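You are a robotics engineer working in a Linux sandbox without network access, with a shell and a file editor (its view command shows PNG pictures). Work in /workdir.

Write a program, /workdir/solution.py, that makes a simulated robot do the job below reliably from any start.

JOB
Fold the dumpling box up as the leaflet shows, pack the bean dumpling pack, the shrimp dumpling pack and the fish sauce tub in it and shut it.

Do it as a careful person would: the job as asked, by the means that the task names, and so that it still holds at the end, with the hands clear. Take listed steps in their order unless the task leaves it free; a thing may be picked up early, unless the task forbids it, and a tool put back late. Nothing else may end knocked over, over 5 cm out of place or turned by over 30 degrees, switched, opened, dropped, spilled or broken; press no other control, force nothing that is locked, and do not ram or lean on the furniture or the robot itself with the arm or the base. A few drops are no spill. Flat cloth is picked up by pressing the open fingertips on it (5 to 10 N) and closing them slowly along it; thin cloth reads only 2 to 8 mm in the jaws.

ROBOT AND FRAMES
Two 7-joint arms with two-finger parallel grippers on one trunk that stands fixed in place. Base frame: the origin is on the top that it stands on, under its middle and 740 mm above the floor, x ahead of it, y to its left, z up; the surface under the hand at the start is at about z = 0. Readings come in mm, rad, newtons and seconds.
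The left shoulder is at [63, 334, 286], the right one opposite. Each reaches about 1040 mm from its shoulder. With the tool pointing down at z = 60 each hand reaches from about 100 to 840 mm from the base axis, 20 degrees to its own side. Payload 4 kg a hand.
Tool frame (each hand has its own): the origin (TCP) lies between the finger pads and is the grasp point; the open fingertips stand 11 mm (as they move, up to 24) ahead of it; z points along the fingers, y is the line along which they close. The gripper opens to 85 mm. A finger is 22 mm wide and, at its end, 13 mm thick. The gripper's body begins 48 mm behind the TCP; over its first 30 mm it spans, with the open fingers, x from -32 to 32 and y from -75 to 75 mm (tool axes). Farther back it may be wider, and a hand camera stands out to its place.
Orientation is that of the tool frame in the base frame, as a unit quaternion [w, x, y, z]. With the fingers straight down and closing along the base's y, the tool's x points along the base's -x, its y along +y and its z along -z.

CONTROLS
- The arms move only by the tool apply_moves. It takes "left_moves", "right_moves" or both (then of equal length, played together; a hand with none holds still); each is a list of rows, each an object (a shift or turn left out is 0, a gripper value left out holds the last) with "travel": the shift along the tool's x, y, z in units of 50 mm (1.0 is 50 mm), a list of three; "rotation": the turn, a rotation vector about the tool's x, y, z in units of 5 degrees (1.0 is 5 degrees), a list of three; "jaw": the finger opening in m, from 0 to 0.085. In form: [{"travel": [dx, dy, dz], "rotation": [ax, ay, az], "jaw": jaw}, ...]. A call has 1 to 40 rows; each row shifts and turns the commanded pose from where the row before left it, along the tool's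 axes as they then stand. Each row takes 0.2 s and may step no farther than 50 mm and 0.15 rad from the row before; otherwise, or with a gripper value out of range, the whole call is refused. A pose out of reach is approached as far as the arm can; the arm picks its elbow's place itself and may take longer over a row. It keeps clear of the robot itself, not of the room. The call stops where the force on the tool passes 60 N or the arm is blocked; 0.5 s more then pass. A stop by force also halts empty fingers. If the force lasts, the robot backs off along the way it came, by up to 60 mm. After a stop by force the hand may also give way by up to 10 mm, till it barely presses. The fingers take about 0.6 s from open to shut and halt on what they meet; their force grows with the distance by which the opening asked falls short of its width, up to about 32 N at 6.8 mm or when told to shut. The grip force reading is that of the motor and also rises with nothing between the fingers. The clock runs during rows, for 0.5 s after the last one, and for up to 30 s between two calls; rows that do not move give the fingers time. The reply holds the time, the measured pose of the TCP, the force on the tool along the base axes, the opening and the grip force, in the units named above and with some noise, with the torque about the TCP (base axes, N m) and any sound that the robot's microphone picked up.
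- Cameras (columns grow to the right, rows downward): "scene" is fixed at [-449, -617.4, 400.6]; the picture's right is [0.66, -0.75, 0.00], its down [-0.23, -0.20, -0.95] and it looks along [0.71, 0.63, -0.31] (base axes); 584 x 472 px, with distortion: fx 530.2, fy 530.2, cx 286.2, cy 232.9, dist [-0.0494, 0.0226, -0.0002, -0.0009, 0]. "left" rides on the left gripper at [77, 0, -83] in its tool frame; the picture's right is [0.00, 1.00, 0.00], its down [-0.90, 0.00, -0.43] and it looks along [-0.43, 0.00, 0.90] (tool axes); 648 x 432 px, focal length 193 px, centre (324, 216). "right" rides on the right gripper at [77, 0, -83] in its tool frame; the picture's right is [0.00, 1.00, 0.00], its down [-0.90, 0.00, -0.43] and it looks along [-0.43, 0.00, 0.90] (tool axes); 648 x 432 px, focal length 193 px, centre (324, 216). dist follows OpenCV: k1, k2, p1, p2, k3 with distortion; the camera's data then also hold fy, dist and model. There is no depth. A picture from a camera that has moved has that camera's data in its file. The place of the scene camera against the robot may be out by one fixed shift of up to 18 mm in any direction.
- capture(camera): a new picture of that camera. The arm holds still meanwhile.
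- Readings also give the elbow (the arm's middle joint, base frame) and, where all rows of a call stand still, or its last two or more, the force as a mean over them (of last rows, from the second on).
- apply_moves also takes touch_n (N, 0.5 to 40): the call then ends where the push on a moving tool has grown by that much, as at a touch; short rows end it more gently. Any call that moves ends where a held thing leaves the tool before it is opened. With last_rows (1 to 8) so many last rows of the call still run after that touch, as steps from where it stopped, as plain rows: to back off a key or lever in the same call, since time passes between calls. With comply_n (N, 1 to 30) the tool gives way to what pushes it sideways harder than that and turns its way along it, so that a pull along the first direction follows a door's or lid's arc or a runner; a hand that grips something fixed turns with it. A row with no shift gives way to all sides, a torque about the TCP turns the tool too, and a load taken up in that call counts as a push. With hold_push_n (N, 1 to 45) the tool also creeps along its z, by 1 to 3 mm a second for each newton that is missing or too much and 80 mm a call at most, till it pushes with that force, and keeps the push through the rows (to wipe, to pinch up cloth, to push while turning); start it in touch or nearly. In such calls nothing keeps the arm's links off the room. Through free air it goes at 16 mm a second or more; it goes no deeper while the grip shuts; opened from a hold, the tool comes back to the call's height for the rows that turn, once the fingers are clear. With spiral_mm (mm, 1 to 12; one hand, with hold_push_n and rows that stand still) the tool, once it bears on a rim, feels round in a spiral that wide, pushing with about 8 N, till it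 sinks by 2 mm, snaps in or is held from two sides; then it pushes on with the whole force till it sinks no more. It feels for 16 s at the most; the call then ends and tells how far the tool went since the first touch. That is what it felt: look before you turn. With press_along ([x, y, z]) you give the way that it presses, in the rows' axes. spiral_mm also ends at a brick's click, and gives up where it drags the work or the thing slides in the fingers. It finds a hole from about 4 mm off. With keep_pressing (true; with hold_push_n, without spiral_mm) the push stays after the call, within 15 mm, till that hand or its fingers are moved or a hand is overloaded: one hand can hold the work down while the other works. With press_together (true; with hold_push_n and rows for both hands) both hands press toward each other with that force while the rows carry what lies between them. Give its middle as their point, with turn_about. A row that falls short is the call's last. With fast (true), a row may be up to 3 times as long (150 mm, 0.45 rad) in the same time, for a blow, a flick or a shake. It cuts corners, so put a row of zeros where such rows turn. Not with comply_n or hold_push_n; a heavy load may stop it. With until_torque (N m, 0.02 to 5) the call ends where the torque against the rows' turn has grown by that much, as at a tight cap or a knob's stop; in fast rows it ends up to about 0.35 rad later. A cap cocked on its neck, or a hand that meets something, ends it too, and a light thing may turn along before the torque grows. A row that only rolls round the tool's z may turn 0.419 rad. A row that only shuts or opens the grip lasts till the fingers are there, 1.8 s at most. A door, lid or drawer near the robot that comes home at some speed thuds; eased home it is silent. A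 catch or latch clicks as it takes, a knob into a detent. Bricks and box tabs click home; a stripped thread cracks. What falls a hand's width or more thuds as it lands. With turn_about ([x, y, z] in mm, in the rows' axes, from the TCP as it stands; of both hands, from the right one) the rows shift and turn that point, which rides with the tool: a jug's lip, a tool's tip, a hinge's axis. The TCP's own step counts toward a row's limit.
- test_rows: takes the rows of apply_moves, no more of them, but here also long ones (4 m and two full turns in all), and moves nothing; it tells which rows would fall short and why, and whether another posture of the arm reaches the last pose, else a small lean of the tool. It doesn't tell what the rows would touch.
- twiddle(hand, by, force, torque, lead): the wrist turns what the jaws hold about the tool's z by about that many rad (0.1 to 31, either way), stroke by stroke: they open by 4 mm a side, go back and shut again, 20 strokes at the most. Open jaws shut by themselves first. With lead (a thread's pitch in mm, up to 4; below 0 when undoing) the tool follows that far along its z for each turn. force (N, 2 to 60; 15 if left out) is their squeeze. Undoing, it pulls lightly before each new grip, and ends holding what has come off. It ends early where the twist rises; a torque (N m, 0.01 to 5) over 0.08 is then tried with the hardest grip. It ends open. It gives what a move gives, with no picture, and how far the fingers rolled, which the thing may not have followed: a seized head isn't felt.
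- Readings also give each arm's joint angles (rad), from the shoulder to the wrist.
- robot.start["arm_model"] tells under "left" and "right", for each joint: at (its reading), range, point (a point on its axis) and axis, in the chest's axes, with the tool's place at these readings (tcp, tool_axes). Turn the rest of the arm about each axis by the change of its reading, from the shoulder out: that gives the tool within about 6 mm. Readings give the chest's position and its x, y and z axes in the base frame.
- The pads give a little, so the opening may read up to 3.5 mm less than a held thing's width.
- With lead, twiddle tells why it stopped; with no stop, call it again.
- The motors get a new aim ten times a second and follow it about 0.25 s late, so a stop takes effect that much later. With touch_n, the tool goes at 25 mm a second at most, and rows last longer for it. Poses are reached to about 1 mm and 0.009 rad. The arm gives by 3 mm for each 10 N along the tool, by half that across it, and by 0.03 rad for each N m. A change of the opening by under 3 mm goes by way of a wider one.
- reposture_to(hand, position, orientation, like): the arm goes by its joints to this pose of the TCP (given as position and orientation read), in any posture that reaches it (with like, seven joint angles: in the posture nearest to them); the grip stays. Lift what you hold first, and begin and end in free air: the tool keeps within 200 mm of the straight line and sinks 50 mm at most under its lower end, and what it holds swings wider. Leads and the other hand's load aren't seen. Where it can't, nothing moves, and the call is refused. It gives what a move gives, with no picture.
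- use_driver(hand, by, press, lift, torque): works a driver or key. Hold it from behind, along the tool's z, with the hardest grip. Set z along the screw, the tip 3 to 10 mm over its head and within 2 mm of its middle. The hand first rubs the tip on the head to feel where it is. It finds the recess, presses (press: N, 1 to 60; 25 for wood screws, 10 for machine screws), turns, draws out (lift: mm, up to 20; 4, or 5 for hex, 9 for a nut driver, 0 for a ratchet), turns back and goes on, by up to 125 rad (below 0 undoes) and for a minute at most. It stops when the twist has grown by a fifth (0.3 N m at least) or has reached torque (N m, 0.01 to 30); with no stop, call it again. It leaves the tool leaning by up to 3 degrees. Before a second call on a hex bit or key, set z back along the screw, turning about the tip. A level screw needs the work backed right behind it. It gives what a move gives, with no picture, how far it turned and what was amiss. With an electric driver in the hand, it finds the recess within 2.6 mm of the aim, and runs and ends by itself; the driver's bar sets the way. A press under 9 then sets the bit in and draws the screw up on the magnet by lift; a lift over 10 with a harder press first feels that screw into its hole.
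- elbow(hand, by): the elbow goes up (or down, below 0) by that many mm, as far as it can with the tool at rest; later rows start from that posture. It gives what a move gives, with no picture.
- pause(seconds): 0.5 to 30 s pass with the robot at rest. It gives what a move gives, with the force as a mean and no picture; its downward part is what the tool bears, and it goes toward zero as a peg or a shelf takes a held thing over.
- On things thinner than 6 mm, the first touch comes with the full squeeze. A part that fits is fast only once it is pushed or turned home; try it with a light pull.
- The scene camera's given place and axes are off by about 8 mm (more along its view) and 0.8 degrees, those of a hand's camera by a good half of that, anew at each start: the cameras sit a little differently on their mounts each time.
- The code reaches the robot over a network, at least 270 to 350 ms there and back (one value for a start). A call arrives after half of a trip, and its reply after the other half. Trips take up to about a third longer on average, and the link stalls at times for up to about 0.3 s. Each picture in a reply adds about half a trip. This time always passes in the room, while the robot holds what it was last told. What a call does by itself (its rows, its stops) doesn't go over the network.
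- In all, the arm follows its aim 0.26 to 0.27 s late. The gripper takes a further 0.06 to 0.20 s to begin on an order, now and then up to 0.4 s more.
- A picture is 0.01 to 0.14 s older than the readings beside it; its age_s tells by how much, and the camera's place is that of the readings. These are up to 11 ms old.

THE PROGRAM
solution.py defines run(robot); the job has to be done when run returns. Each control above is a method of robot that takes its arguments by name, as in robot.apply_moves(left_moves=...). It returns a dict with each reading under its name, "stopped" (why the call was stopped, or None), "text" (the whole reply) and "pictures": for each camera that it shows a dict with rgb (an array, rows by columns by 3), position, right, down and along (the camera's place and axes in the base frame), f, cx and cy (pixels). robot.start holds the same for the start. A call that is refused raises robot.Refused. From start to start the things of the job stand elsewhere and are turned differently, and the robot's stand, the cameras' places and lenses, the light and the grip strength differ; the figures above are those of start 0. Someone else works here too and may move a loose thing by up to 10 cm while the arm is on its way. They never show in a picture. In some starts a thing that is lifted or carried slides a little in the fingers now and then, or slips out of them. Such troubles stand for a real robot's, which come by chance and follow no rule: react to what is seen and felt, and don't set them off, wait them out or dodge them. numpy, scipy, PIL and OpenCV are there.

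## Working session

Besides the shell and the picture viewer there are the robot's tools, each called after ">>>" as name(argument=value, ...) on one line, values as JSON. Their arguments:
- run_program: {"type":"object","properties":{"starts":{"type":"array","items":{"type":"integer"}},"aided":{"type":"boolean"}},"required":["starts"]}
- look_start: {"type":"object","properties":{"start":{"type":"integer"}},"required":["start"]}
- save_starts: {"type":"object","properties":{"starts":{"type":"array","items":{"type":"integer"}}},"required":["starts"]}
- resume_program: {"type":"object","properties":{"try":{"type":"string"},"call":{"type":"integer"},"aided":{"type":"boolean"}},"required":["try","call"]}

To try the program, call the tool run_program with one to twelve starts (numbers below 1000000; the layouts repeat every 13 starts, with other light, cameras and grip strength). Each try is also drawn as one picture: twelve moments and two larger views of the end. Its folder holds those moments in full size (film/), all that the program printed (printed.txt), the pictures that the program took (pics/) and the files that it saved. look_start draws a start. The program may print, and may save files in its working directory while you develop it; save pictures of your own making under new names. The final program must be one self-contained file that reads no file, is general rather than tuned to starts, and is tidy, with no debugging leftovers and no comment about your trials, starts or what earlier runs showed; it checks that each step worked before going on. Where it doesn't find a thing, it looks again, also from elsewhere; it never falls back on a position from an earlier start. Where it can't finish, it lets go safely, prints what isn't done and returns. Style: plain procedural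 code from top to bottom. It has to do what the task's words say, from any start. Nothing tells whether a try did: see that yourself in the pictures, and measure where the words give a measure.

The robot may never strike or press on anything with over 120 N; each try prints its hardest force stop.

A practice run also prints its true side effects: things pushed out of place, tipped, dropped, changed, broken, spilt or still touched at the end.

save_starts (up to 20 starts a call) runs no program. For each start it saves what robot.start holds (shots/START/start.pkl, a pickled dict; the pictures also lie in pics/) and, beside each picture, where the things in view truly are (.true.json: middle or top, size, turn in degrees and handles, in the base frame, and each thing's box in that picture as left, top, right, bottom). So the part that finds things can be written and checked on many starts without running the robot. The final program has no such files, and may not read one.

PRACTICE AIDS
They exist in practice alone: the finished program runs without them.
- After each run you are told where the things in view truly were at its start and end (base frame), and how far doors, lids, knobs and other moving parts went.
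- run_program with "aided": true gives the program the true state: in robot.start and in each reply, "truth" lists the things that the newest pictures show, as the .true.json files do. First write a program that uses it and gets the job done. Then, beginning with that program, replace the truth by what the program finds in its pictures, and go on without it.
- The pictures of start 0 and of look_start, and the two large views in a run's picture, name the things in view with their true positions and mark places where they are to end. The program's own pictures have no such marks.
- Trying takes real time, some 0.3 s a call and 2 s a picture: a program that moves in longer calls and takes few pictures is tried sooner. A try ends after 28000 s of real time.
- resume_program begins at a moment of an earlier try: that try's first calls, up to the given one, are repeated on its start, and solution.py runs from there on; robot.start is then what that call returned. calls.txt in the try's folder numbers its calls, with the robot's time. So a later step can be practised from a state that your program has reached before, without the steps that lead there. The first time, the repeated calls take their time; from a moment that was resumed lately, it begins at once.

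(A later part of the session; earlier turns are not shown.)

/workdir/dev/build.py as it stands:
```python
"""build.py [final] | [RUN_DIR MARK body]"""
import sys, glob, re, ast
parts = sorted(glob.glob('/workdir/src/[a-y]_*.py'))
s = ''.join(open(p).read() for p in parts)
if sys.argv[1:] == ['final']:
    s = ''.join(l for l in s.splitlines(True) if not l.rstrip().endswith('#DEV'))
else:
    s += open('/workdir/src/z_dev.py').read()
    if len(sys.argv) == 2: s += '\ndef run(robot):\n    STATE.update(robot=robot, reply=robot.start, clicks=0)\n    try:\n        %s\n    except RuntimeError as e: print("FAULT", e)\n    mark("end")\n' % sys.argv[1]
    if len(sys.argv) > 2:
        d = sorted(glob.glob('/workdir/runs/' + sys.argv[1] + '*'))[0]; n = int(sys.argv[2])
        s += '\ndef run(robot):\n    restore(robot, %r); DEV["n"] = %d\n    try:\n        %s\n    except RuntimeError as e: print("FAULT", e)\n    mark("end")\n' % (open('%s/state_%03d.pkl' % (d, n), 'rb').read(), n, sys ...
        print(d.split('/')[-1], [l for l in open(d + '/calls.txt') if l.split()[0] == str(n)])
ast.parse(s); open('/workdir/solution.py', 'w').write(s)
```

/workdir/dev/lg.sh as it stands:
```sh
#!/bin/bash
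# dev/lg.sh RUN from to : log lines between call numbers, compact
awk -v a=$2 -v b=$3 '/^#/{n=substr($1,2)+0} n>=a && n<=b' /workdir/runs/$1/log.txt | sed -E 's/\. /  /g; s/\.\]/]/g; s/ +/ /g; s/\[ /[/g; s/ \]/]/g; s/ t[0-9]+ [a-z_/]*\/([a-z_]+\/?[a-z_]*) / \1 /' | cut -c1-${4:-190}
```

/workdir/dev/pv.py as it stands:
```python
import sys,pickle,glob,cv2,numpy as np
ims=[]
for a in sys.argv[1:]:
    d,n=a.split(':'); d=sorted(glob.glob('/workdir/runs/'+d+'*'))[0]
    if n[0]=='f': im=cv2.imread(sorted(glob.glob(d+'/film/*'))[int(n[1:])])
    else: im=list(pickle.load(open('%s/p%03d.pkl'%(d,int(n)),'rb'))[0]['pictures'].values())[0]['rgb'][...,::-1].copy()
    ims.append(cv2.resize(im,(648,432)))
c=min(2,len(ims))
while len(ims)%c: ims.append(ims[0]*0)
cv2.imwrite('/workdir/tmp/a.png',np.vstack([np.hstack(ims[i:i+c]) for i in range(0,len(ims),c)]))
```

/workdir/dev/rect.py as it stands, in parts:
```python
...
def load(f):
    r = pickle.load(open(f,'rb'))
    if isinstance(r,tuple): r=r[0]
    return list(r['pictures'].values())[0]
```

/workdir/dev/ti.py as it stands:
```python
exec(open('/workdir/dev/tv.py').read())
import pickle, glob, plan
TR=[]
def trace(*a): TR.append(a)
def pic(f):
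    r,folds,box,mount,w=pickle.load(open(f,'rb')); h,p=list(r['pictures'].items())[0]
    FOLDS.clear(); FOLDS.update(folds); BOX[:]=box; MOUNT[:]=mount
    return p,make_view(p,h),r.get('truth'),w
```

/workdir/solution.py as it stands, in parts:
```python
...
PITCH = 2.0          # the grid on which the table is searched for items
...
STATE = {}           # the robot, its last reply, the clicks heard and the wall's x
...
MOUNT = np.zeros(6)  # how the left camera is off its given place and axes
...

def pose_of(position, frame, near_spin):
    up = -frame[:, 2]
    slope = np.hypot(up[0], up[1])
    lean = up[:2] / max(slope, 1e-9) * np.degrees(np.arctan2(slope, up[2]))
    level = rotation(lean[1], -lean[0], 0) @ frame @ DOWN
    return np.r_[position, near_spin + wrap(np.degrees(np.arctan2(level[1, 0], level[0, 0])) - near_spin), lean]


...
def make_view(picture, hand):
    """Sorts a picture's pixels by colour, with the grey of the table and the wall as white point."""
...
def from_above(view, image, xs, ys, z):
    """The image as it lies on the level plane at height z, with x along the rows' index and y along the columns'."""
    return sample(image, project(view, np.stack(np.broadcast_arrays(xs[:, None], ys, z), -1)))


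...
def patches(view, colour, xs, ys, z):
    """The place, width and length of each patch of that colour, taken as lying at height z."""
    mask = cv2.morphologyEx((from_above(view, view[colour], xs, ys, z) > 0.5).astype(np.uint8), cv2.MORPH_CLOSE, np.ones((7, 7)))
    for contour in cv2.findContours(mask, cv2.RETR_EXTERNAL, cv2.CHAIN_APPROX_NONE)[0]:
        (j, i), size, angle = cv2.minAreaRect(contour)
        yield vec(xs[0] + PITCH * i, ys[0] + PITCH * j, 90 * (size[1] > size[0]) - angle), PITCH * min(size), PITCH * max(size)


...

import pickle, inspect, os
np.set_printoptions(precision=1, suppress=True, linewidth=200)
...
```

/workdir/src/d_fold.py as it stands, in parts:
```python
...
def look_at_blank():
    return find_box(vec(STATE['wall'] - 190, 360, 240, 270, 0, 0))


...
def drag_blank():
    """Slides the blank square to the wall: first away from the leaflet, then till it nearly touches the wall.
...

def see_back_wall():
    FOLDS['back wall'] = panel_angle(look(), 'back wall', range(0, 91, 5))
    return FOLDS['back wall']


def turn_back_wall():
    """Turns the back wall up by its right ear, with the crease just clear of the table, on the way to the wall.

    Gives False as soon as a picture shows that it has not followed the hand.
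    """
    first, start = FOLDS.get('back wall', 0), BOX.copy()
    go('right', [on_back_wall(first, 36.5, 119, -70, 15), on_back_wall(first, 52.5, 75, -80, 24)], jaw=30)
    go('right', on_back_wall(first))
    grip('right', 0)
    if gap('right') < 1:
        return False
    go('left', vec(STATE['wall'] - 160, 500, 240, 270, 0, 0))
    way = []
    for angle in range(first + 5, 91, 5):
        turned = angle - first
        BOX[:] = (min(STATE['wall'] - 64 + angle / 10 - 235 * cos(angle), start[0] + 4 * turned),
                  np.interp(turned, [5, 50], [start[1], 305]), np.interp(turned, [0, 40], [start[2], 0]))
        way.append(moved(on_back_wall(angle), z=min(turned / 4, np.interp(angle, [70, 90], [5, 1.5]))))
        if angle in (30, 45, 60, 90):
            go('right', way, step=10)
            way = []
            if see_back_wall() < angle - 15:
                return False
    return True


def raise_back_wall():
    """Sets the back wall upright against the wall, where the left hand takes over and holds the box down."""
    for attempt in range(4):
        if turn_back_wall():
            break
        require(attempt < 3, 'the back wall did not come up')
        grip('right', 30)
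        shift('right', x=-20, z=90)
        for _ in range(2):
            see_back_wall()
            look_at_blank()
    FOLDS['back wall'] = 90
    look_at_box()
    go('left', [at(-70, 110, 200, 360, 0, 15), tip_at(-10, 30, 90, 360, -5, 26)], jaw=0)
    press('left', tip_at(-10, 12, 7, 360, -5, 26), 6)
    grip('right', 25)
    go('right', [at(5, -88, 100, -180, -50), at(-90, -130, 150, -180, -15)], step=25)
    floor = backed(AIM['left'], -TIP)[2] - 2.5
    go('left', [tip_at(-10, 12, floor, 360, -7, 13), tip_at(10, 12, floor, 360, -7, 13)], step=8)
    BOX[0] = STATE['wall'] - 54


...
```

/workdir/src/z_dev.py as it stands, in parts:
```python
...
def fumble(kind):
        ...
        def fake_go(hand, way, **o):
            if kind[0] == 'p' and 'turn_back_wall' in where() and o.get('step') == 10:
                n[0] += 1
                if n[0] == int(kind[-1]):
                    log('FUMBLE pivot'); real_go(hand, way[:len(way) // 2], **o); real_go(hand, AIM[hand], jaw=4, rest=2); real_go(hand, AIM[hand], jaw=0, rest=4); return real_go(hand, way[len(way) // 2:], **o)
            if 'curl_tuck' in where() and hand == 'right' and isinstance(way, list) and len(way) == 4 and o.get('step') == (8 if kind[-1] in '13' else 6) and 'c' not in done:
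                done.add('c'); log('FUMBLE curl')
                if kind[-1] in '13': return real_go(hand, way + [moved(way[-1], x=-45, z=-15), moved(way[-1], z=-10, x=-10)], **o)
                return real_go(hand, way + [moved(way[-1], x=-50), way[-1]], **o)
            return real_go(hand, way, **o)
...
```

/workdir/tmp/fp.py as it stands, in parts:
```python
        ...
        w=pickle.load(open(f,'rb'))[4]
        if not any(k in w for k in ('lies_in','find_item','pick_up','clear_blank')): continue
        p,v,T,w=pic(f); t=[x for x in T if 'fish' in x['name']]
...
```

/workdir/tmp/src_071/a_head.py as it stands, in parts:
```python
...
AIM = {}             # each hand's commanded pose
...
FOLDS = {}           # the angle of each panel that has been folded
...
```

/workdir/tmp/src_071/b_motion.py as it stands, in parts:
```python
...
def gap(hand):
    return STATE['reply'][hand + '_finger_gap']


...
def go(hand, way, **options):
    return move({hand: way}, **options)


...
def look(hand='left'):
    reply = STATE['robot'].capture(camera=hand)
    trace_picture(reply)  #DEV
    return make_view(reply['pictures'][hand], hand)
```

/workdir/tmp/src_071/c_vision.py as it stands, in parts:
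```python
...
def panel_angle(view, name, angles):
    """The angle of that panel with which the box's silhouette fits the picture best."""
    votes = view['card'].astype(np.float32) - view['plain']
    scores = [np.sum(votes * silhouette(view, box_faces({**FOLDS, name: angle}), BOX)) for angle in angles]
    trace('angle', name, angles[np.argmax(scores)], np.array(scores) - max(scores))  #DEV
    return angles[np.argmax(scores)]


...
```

```bash
cd /workdir && n=$(grep "MARK.*raise_back_wall" runs/072_start1047/log.txt | cut -d' ' -f2); dev/lg.sh 072_start1047 $((n+1)) 117 210 | grep -v "^WRIST"; for r in 1041 1044 1033 1027; do echo $r; grep -h "FUMBLE\|angle back\|angle lid" runs/072_start$r/log.txt | cut -c1-26 | tr '\n' ';'; echo; done
```

```text
#95 fake_go lbe=94 rbe=93 B[193 270 1] y1 t0 | r [105.2 -80.6 77.1] e[-0.8 -0.6 1.1] F[0.1 0 -0.1] g30.1 
#96 fake_go lbe=94 rbe=93 B[193 270 1] y1 t0 | r [91 -80.8 32.8] e[-0 1.7 -0.2] F[-0.1 0.1 -0.4] g30.1 
#97 fake_go lbe=94 rbe=90 B[194 272 1] y1 t0 | r [91 -80.7 33.1] e[-0 1.1 0.2] F[0.1 0.1 0] g1.6 
#98 fake_go lbe=94 rbe=90 B[194 272 1] y1 t0 | l [148.5 226.9 239.3] e[-1.8 -1.1 -0.7] F[-0.1 0.5 0.1] g85.3 
#99 fake_go bw=27 fw=3 lbe=94 rbe=90 B[235 290 3] y0 t3 | r [69.8 -82.1 52.4] e[-0.2 0.4 -0.1] F[0.6 -0.2 0.4] g1.6 
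#100 PIC raise_back_wall/turn_back_wall/see_back_wall
 >> angle back wall 30 [-4146 -3651 -3060 -2421 -1726 -962 0 -437 -1567 -2918 -4608 -6057 -6906 -7560 -8304 -8323 -8410 -8594 -8903]
#101 fake_go bw=42 fw=2 lbe=94 rbe=90 B[275 301 3] y0 t3 | r [58.3 -83.7 54.9] e[0.9 -1.2 -0.2] F[-0.1 0 0.6] g1.6 
#102 PIC raise_back_wall/turn_back_wall/see_back_wall
 >> angle back wall 45 [-5751 -5602 -5366 -4994 -4507 -3870 -3121 -2084 -958 0 -370 -1438 -2919 -4834 -6136 -7156 -7945 -8161 -8221]
FUMBLE pivot
#103 fake_go bw=47 fw=3 lbe=94 rbe=90 B[290 307 4] y0 t3 | r [18.8 -82.1 55.8] e[0.3 0.4 0.5] F[-0.2 0.1 0.4] g1.6 
#104 fake_go bw=32 fw=2 lbe=94 l=5 rbe=90 tf=2 B[261 305 2] y0 t1 | r [18.8 -82.3 55.6] e[0.2 0 0.1] F[0.3 -0.1 -0.1] g4.1 ['stopped in row 3 (right hand): the held thing left the tool; the commanded pose is no
#105 fake_go bw=20 lbe=94 l=1 rbe=90 tf=2 B[227 307 1] y0 t0 
#106 fake_go bw=20 lbe=94 l=1 rbe=90 tf=2 B[227 307 1] y0 t0 | r [18.9 -82.4 55.7] e[0.2 -0 0.1] F[0 -0.2 -0.1] g0.0 
#107 fake_go bw=17 lbe=94 l=7 rbe=90 tf=6 B[226 306 4] y1 t3 | r [43.8 -82.7 54.3] e[-0.7 -0.2 -0.2] F[-0.8 0.2 0.7] g0.0 
#108 PIC raise_back_wall/turn_back_wall/see_back_wall
 >> angle back wall 60 [-702 -925 -1181 -1455 -1654 -1787 -1826 -1735 -1505 -1083 -521 -127 0 -4 -223 -529 -717 -226 -162]
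#109 fake_go bw=16 lbe=94 l=-1 rbe=90 rlw=-1 B[200 295 11] y5 t11 | r [21.7 -82.4 41.3] e[0.2 0.1 1.3] F[0.2 -0.2 0.2] g0.0 
#110 PIC raise_back_wall/turn_back_wall/see_back_wall
 >> angle back wall 90 [-2660 -3477 -4335 -5204 -6074 -6750 -7213 -7498 -7599 -7516 -7205 -6616 -5654 -4381 -2910 -1834 -1562 -975 0]
#111 fake_go bw=16 lbe=94 l=-1 rbe=90 rlw=-1 B[200 295 11] y5 t11 | l [-80.4 59.2 240.3] e[-0.4 -0.8 0.3] F[0.1 -0.8 0.2] g85.3 
#112 PIC raise_back_wall/look_at_box/find_box
 >> box None
#113 fake_go bw=16 lbe=94 l=-1 rbe=90 rlw=-1 B[200 295 11] y5 t11 | l [-80.4 79.8 270.3] e[-0.4 -0.2 0.3] F[-0.2 0.3 0.8] g85.3 
#114 PIC raise_back_wall/look_at_box/find_box
 >> box None
#115 fake_go bw=16 lbe=94 l=-1 rbe=90 rlw=-1 B[200 295 11] y5 t11 | l [-100 38.7 289.4] e[0 -1.3 -0.6] F[-0.3 -0.2 0.2] g85.3 
#116 PIC raise_back_wall/look_at_box/find_box
 >> box None
MARK 116 fault
#117 fake_go bw=16 lbe=94 l=-1 rbe=90 rlw=-1 B[200 295 11] y5 t11 | l [-100 38.7 289.3] e[0 0 -0.1] F[-0.1 -0.1 0.1] g85.3 
1041
FUMBLE pivot;  >> angle back wall 30 [-;  >> angle back wall 45 [-;  >> angle back wall 60 [-;  >> angle back wall 90 [ ;FUMBLE curl;  >> angle lid 35 [-3078. ;  >> angle lid 90 [-1340. ;
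1044
  >> angle back wall 30 [-;FUMBLE pivot;  >> angle back wall 45 [-;  >> angle back wall 60 [-;  >> angle back wall 90 [-;FUMBLE curl;  >> angle lid 25 [-3258. ;  >> angle lid 90 [-1560. ;
1033
  >> angle back wall 30 [-;  >> angle back wall 45 [-;  >> angle back wall 60 [-;FUMBLE pivot;  >> angle back wall 90 [ ;
1027
  >> angle back wall 30 [-;  >> angle back wall 45 [-;  >> angle back wall 60 [-;  >> angle back wall 90 [ ;FUMBLE curl;  >> angle lid 20 [-2799. ;  >> angle lid 50 [-3719. ;  >> angle lid 90 [-1505. ;
```

```bash
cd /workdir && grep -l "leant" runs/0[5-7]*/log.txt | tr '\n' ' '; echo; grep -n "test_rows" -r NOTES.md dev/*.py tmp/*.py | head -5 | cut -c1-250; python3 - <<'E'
import pickle,glob,numpy as np
for d in sorted(glob.glob('/workdir/runs/07[12]*')):
    for f in sorted(glob.glob(d+'/p*.pkl')):
        r,F,B,M,w=pickle.load(open(f,'rb'))
        if 'turn_back_wall' in w:
            T={t['name']:t for t in r['truth']}
            print(d[-13:],f[-8:],r['right_grasp_force'],r['right_finger_gap'],r['right_wrist_force'],r['right_wrist_torque'],T.get('dumpling box back wall',{}).get('now'))
E
```

```text
runs/071_start1041/log.txt runs/071_start1044/log.txt runs/072_start1021/log.txt 
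  File "<stdin>", line 7, in <module>
KeyError: 'right_grasp_force'
```

```bash
cd /workdir
python3 - <<'E'
import pickle,glob,numpy as np
r=pickle.load(open('/workdir/runs/072_start1021/p099.pkl','rb'))[0]
print(r.keys()); print(r['text'][:1500])
E
ls runs/072_start1021 runs/072_start1021/pics | head -60; sed -n 94,101p runs/072_start1021/calls.txt; python3 dev/pv.py 072_start1021:99 072_start1047:100
```

```text
dict_keys(['stopped', 'text', 'taken', 'truth', 'pictures'])
taken
runs/072_start1021:
calls.txt
film
film.png
log.txt
p006.pkl
p008.pkl
p010.pkl
p015.pkl
p017.pkl
p028.pkl
p040.pkl
p065.pkl
p066.pkl
p093.pkl
p099.pkl
p102.pkl
p104.pkl
p105.pkl
p107.pkl
pics
printed.txt
solution.py
state_000.pkl
state_004.pkl
state_010.pkl
state_013.pkl
state_015.pkl
state_040.pkl
state_093.pkl
state_108.pkl

runs/072_start1021/pics:
000_left.json
000_left.png
000_right.json
000_right.png
000_scene.json
000_scene.png
008_left.json
008_left.png
011_left.json
011_left.png
013_left.json
013_left.png
022_left.json
022_left.png
025_left.json
025_left.png
040_left.json
040_left.png
056_left.json
056_left.png
087_left.json
087_left.png
088_right.json
088_right.png
121_left.json
121_left.png
128_left.json
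94 244.2 s apply_moves
95 246.3 s apply_moves
96 249.1 s apply_moves
97 251.6 s apply_moves
98 254.4 s apply_moves
99 255.0 s capture
100 259.2 s apply_moves
101 261.4 s apply_moves
```

View /workdir/tmp/a.png

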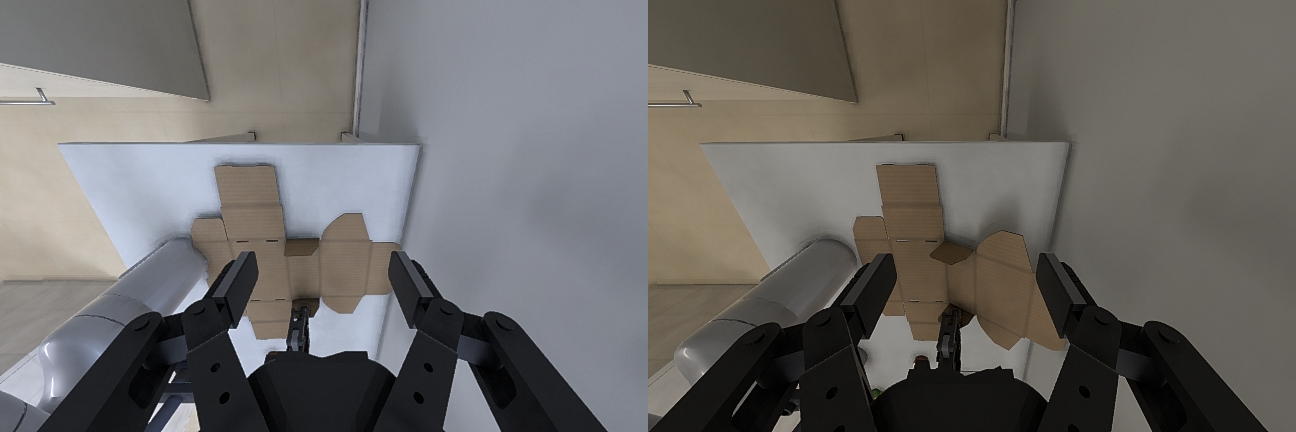

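```bash
cd /workdir && python3 dev/build.py 072_start1021 93 "AIM['right'] = on_back_wall(0); AIM['left'] = vec(STATE['wall'] - 160, 500, 240, 270, 0, 0)
        for a in (0, 2.5, 5, 7.5, 10, 15, 20):
            go('right', moved(on_back_wall(a), z=a / 4), step=10, rest=3); r = STATE['reply']; print(a, r['right_grasp_force'], gap('right'), force('right'), r['right_wrist_torque'], true_state(r))"
```

```text
072_start1021 ['93 239.7 s capture\n']
```

>>> resume_program(try="072_start1021", call=97, aided=true)

```text
start 1021: the program ran to its end; ended at 259 s after 7 calls; force stops 0; side effects: order box right back ear is still touched; picture: runs/073_start1021/film.png
truly, at the start (base frame, mm): dumpling box middle [93.0, 166.0, 1.0], turned -87.0 degrees; bean dumpling pack middle [34.0, -218.0, 9.0], turned 121.0 degrees; shrimp dumpling pack middle [172.0, -230.0, 9.0], turned -20.0 degrees; fish sauce tub middle [198.0, -25.0, 9.0], turned -121.0 degrees; leaflet middle [355.0, -291.0, 133.0], turned -93.0 degrees; dumpling box tuck flap middle [350.0, 180.0, 1.0], turned to -0.0 degrees (shut 90.0, open 0.0); dumpling box lid middle [267.0, 175.0, 1.0], turned to -0.0 degrees (shut 90.0, open 0.0); dumpling box left lid wing middle [262.0, 278.0, 1.0], turned to 0.0 degrees (shut 90.0, open 0.0); dumpling box right lid wing middle [273.0, 72.0, 1.0], turned to 0.0 degrees (shut 90.0, open 0.0); dumpling box back wall middle [181.0, 171.0, 1.0], turned to -0.0 degrees (shut 90.0, open 0.0); dumpling box left back ear middle [173.0, 277.0, 1.0], turned to 0.0 degrees (shut 90.0, open 0.0); dumpling box right back ear middle [185.0, 64.0, 1.0], turned to 0.0 degrees (shut 90.0, open 0.0)
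truly, at the end (base frame, mm): dumpling box middle [193.0, 274.0, 3.0], turned -90.0 degrees; bean dumpling pack middle [34.0, -218.0, 9.0], turned 121.0 degrees; dumpling box inside top [197.0, 274.0, 4.0], turned -90.0 degrees; shrimp dumpling pack middle [172.0, -230.0, 9.0], turned -20.0 degrees; fish sauce tub middle [198.0, -25.0, 9.0], turned -121.0 degrees; dumpling box right back ear middle [269.0, 190.0, 38.0], turned to 90.0 degrees (shut 90.0, open 0.0); dumpling box right lid wing middle [360.0, 171.0, 45.0], turned to 0.5 degrees (shut 90.0, open 0.0); dumpling box back wall middle [278.0, 274.0, 16.0], turned to 17.8 degrees (shut 90.0, open 0.0); dumpling box right outer wall middle [193.0, 154.0, 3.0], turned to 0.0 degrees (shut 90.0, open 0.0); dumpling box right wall top middle [193.0, 117.0, 3.0], turned to 0.0 degrees (shut 90.0, open 0.0); dumpling box lid middle [359.0, 274.0, 45.0], turned to -0.2 degrees (shut 90.0, open 0.0); dumpling box right inner wall middle [193.0, 82.0, 3.0], turned to 0.0 degrees (shut 90.0, open 0.0); dumpling box left back ear middle [268.0, 356.0, 38.0], turned to 93.0 degrees (shut 90.0, open 0.0); dumpling box right front ear middle [107.0, 166.0, 1.0], turned to 0.2 degrees (shut 90.0, open 0.0); dumpling box tuck flap middle [438.0, 275.0, 73.0], turned to 0.5 degrees (shut 90.0, open 0.0); dumpling box front wall middle [106.0, 273.0, 1.0], turned to 1.9 degrees (shut 90.0, open 0.0)
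truly, parts that move: dumpling box tuck flap turns from 90 (shut) to 0 (open) degrees: -0 at the start, -0 to 0.7 on the way, 0.5 at the end; dumpling box lid turns from 90 (shut) to 0 (open) degrees: -0 at the start, -0.2 to 0.1 on the way, -0.2 at the end; dumpling box left lid wing turns from 90 (shut) to 0 (open) degrees: 0 at the start, 0 to 0.5 on the way, 0.4 at the end; dumpling box right lid wing turns from 90 (shut) to 0 (open) degrees: 0 at the start, 0 to 0.5 on the way, 0.5 at the end; dumpling box back wall turns from 90 (shut) to 0 (open) degrees: -0 at the start, -0.1 to 17.8 on the way, 17.8 at the end; dumpling box left back ear turns from 90 (shut) to 0 (open) degrees: 0 at the start, 0 to 172 on the way, 93 at the end; dumpling box right back ear turns from 90 (shut) to 0 (open) degrees: 0 at the start, 0 to 172 on the way, 90 at the end; dumpling box right inner wall turns from 90 (shut) to 0 (open) degrees: 0 at the start, 0 to 0 on the way, 0 at the end
0 16.9 2.2 [ 0.1 -0.1 -0.3] [-0.01, -0.02, -0.01] lbe=93 rbe=90 B[193. 273.   1.] y0 t0
2.5 16.4 2.2 [ 0.1 -0.3  0.6] [-0.04, 0.03, 0.05] bw=2 lbe=93 rbe=90 B[193. 273.   1.] y0 t0
5 17.0 2.2 [-0.1  0.  -0.1] [0.0, 0.05, 0.0] bw=5 lbe=93 rbe=90 B[193. 273.   1.] y0 t0
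7.5 17.0 2.2 [-0.1  0.2  0.2] [-0.03, 0.02, 0.01] bw=7 lbe=93 rbe=90 B[192. 273.   1.] y0 t0
10 16.8 2.2 [-0.1  0.1  0.5] [0.03, 0.13, -0.04] bw=9 fw=1 lbe=93 rbe=90 B[192. 274.   2.] y0 t1
15 16.9 2.2 [ 0.2 -0.1  0.5] [-0.02, 0.11, 0.0] bw=14 fw=1 lbe=93 rbe=90 B[193. 273.   2.] y0 t1
20 16.8 2.2 [ 0.4 -0.1  0.5] [-0.01, 0.09, 0.02] bw=18 fw=2 lbe=93 rbe=90 B[193. 274.   3.] y0 t2
```

```bash
cd /workdir && python3 - <<'E'
s=open('src/d_fold.py').read()
a=s.index('def see_back_wall'); b=s.index("def turn_back_wall")
s=s[:a]+s[b:]
s=s.replace("""        if angle in (30, 45, 60, 90):
            go('right', way, step=10)
            way = []
            if see_back_wall() < angle - 15:
                return False
""","""        if angle in (20, 40, 60, 90):
            go('right', way, step=10)
            way = []
            if gap('right') < 1 or panel_angle(look(), 'back wall', range(0, 91, 5)) < angle - 12:
                return False
""").replace("Gives False as soon as a picture shows that it has not followed the hand.","Gives False as soon as the grip or a picture shows that it has not followed the hand.")
s=s.replace("""        for _ in range(2):
            see_back_wall()
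            look_at_blank()
""","""        FOLDS['back wall'] = 15
        for _ in range(2):
            FOLDS['back wall'] = panel_angle(look_at_blank(), 'back wall', range(0, 91, 5))
        if FOLDS['back wall'] < 10:
            drag_blank()
""")
open('src/d_fold.py','w').write(s)
s=open('src/z_dev.py').read()
s=s.replace("real_go(hand, AIM[hand], jaw=4, rest=2)","real_go(hand, AIM[hand], jaw=7, rest=3)")
open('src/z_dev.py','w').write(s)
E
python3 dev/build.py "get_ready(); STATE['wall'] = 499; park_right_hand(); go('left', vec(160, -140, 240, 0, 0, 0))
        for pose in (vec(126.3, -273.5, 21.3, 258.7, 2.5, 12.7), vec(126.3, -267.3, 21.3, 258.7, 2.5, 12.7), vec(126.3, -260, 21.3, 258.7, 2.5, 12.7), vec(126.3, -273.5, 21.3, 258.7, 4.5, 24), vec(150, -200, 21.3, 258.7, 2.5, 12.7)):
            way = [*np.linspace(hub(AIM['left'][3], 200), hub(pose[3]), 5), backed(pose, 100), pose]
            import time; t = time.time(); r = robot.test_rows(left_moves=[row(a, b) for a, b in zip([AIM['left'], *way], way)])
            print({k: v for k, v in r.items() if k != 'truth'}, time.time() - t)"
```

```text
(no output)
```

>>> run_program(starts=[1033], aided=true)

```text
start 1033: the program ran to its end; ended at 35 s after 11 calls; force stops 0; side effects: none; picture: runs/074_start1033/film.png
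truly, at the start (base frame, mm): dumpling box middle [188.0, 171.0, 1.0], turned -80.0 degrees; bean dumpling pack middle [177.0, -291.0, 9.0], turned 169.0 degrees; dumpling box inside top [192.0, 172.0, 2.0], turned -80.0 degrees; shrimp dumpling pack middle [179.0, -102.0, 9.0], turned 48.0 degrees; fish sauce tub middle [183.0, -201.0, 9.0], turned 3.0 degrees; leaflet middle [380.0, -281.0, 133.0], turned -92.0 degrees; dumpling box right lid wing middle [377.0, 99.0, 1.0], turned to 0.0 degrees (shut 90.0, open 0.0); dumpling box right back ear middle [290.0, 80.0, 1.0], turned to 0.0 degrees (shut 90.0, open 0.0); dumpling box lid middle [359.0, 201.0, 1.0], turned to -0.0 degrees (shut 90.0, open 0.0); dumpling box back wall middle [274.0, 186.0, 1.0], turned to -0.0 degrees (shut 90.0, open 0.0); dumpling box tuck flap middle [441.0, 215.0, 1.0], turned to -0.0 degrees (shut 90.0, open 0.0); dumpling box right outer wall middle [208.0, 53.0, 1.0], turned to -0.0 degrees (shut 90.0, open 0.0); dumpling box right wall top middle [214.0, 17.0, 1.0], turned to 0.0 degrees (shut 90.0, open 0.0); dumpling box right inner wall middle [220.0, -18.0, 1.0], turned to 0.0 degrees (shut 90.0, open 0.0); dumpling box left lid wing middle [342.0, 302.0, 1.0], turned to 0.0 degrees (shut 90.0, open 0.0); dumpling box left back ear middle [254.0, 291.0, 1.0], turned to 0.0 degrees (shut 90.0, open 0.0)
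truly, at the end (base frame, mm): dumpling box middle [188.0, 171.0, 1.0], turned -80.0 degrees; bean dumpling pack middle [177.0, -291.0, 9.0], turned 169.0 degrees; dumpling box inside top [192.0, 172.0, 2.0], turned -80.0 degrees; shrimp dumpling pack middle [179.0, -102.0, 9.0], turned 48.0 degrees; fish sauce tub middle [183.0, -201.0, 9.0], turned 3.0 degrees; dumpling box right inner wall middle [220.0, -18.0, 1.0], turned to 0.0 degrees (shut 90.0, open 0.0); dumpling box right wall top middle [214.0, 17.0, 1.0], turned to 0.0 degrees (shut 90.0, open 0.0); leaflet middle [380.0, -281.0, 133.0], turned -92.0 degrees; dumpling box right front ear middle [121.0, 51.0, 1.0], turned to -0.0 degrees (shut 90.0, open 0.0); dumpling box right outer wall middle [208.0, 53.0, 1.0], turned to -0.0 degrees (shut 90.0, open 0.0); dumpling box right back ear middle [290.0, 80.0, 1.0], turned to 0.0 degrees (shut 90.0, open 0.0); cross slat middle [169.0, -585.0, 15.0], turned 0.0 degrees; cross slat middle [169.0, -641.0, 15.0], turned 0.0 degrees; cross slat middle [169.0, -697.0, 15.0], turned 0.0 degrees; dumpling box front wall middle [102.0, 157.0, 1.0], turned to 0.0 degrees (shut 90.0, open 0.0); dumpling box right lid wing middle [377.0, 99.0, 1.0], turned to 0.0 degrees (shut 90.0, open 0.0)
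truly, parts that move: dumpling box right lid wing turns from 90 (shut) to 0 (open) degrees: 0 at the start, 0 to 0 on the way, 0 at the end; dumpling box right back ear turns from 90 (shut) to 0 (open) degrees: 0 at the start, 0 to 0 on the way, 0 at the end; dumpling box lid turns from 90 (shut) to 0 (open) degrees: -0 at the start, -0 to -0 on the way, -0 at the end; dumpling box back wall turns from 90 (shut) to 0 (open) degrees: -0 at the start, -0 to -0 on the way, -0 at the end; dumpling box tuck flap turns from 90 (shut) to 0 (open) degrees: -0 at the start, -0 to -0 on the way, -0 at the end; dumpling box right outer wall turns from 90 (shut) to 0 (open) degrees: -0 at the start, -0 to -0 on the way, -0 at the end; dumpling box right wall top turns from 90 (shut) to 0 (open) degrees: 0 at the start, 0 to 0 on the way, 0 at the end; dumpling box right inner wall turns from 90 (shut) to 0 (open) degrees: 0 at the start, 0 to 0 on the way, 0 at the end
{'stopped': None, 'text': "left hand would fall short: row 7 (row 7: the arm would meet the robot's body; short by 29.0 mm and 0.0 rad; no clear posture reaches the last pose from here; it does with the tool turned by [0.052, 0.244, -0.052] rad about the base axes)", 'left hand would fall short': "row 7 (row 7: the arm would meet the robot's body; short by 29.0 mm and 0.0 rad; no clear posture reaches the last pose from here; it does with the tool turned by [0.052, 0.244, -0.052] rad about the base axes)", 'pictures': {}} 2.503171682357788
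{'stopped': None, 'text': "left hand would fall short: row 7 (row 7: the arm would meet the robot's body; short by 5.0 mm and 0.0 rad; no clear posture reaches the last pose from here; it does with the tool turned by [0.052, 0.244, -0.052] rad about the base axes)", 'left hand would fall short': "row 7 (row 7: the arm would meet the robot's body; short by 5.0 mm and 0.0 rad; no clear posture reaches the last pose from here; it does with the tool turned by [0.052, 0.244, -0.052] rad about the base axes)", 'pictures': {}} 1.65224027633667
{'stopped': None, 'text': 'every row is in reach', 'every row is in reach': '', 'pictures': {}} 0.5894227027893066
{'stopped': None, 'text': 'every row is in reach', 'every row is in reach': '', 'pictures': {}} 0.4823617935180664
{'stopped': None, 'text': 'every row is in reach', 'every row is in reach': '', 'pictures': {}} 0.4998798370361328
```

```bash
cd /workdir && cat tmp/fp.py | head -40; cat > tmp/side.py <<'E'
import pickle,glob,numpy as np,cv2,sys
exec(open('/workdir/solution.py').read().split('import pickle, inspect')[0]); trace=lambda *a:0
tiles=[]
for d,wall in (('066_start1040',499),('071_start1043',499)):
    seen=set()
    for f in sorted(glob.glob('/workdir/runs/%s/p*.pkl'%d)):
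        r,F,B,M,w=pickle.load(open(f,'rb'))
        T={t['name']:t for t in r['truth']}; t=T.get('fish sauce tub')
        if not t or not 60<t['tilt']<120 or 'find_item' not in w: continue
        p=r['pictures']['left']; key=tuple(np.round(np.array(p['position'])/20))
        if any(np.abs(np.array(key)-k).max()<2 for k in seen): continue
        seen.add(key)
        MOUNT[:]=M; STATE['wall']=wall; v=make_view(p,'left'); c=np.array(t['centre'])
        xs,ys=(np.arange(a-60,a+60,PITCH) for a in c[:2])
        print(d,f[-8:],c,t['yaw'],np.round(p['position']),[(np.round(a),round(b),round(l)) for a,b,l in patches(v,'brown',xs,ys,25)])
        im=np.dstack([from_above(v,p['rgb'][...,k],xs,ys,25) for k in (2,1,0)]).astype(np.uint8)
        m=np.dstack([from_above(v,v[k],xs,ys,25)*255 for k in ('bean dumpling pack','brown','shrimp dumpling pack')]).astype(np.uint8)
        tiles.append(cv2.resize(np.vstack([im,m]),None,fx=2,fy=2,interpolation=cv2.INTER_NEAREST))
cv2.imwrite('/workdir/tmp/a.png',np.hstack(tiles))
E
python3 dev/build.py && python3 tmp/side.py
```

```text
exec(open('/workdir/dev/ti.py').read())
import re
n=fp=0; errs=[]
for d in sorted(glob.glob('runs/05[56]*')+glob.glob('runs/06[34]*')):
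    try: m=re.search(r'>> wall ([\d.]+)',open(d+'/log.txt').read())
    except: continue
    if not m: continue
    STATE['wall']=float(m.group(1))
    for f in sorted(glob.glob(d+'/p*.pkl')):
        w=pickle.load(open(f,'rb'))[4]
        if not any(k in w for k in ('lies_in','find_item','pick_up','clear_blank')): continue
        p,v,T,w=pic(f); t=[x for x in T if 'fish' in x['name']]
        mid,reach=(BOX,45) if 'lies_in' in w else (BOX,300) if 'clear_b' in w else ((170,-80),310)
        xs, ys = (np.arange(value - reach - 40, value + reach + 40, PITCH) for value in mid[:2])
        r=spot_upturned_tub(v,xs,ys,18); n+=1
        up=t and t[0]['tilt']>170 and 'find' in w
        if up: errs.append(None if r is None else (r[:2]-t[0]['centre'][:2]).round().astype(int).tolist())
        elif r is not None: fp+=1; print('FP',f,r,t and t[0]['centre'])
print(n,fp,errs)
066_start1040 p284.pkl [195.   0.  20.] -80.0 [ 262. -174.  323.] [(array([195.,   0.,   0.]), 20, 48)]
066_start1040 p286.pkl [195.   0.  20.] -80.0 [344. 137. 324.] [(array([196.,   2.,  -8.]), 26, 47)]
066_start1040 p288.pkl [195.   0.  20.] -80.0 [194. 110. 324.] [(array([200.,   2.,   0.]), 18, 44)]
066_start1040 p290.pkl [195.   0.  20.] -80.0 [  82. -141.  323.] [(array([201.,  -2., -16.]), 20, 47)]
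066_start1040 p292.pkl [195.   0.  20.] -80.0 [ 172. -165.  324.] [(array([199.,  -1.,  -9.]), 19, 48)]
071_start1043 p284.pkl [ 236. -236.   20.] -26.0 [ 169. -168.  322.] [(array([ 285., -274.,    0.]), 18, 44), (array([ 233., -239.,   57.]), 20, 44)]
071_start1043 p286.pkl [ 236. -236.   20.] -26.0 [ 262. -175.  323.] [(array([ 287., -275.,    0.]), 14, 42), (array([ 233., -241.,   61.]), 20, 40)]
071_start1043 p288.pkl [ 236. -236.   20.] -26.0 [341. 137. 323.] [(array([ 288., -282.,    0.]), 12, 28), (array([ 223., -253.,   42.]), 13, 31)]
071_start1043 p290.pkl [ 236. -236.   20.] -26.0 [192. 110. 323.] [(array([ 286., -273.,    0.]), 16, 46), (array([ 226., -241.,   34.]), 17, 50)]
071_start1043 p292.pkl [ 236. -236.   20.] -26.0 [  82. -141.  323.] [(array([ 285., -276.,   -3.]), 19, 41), (array([ 233., -239.,   58.]), 19, 51)]
```

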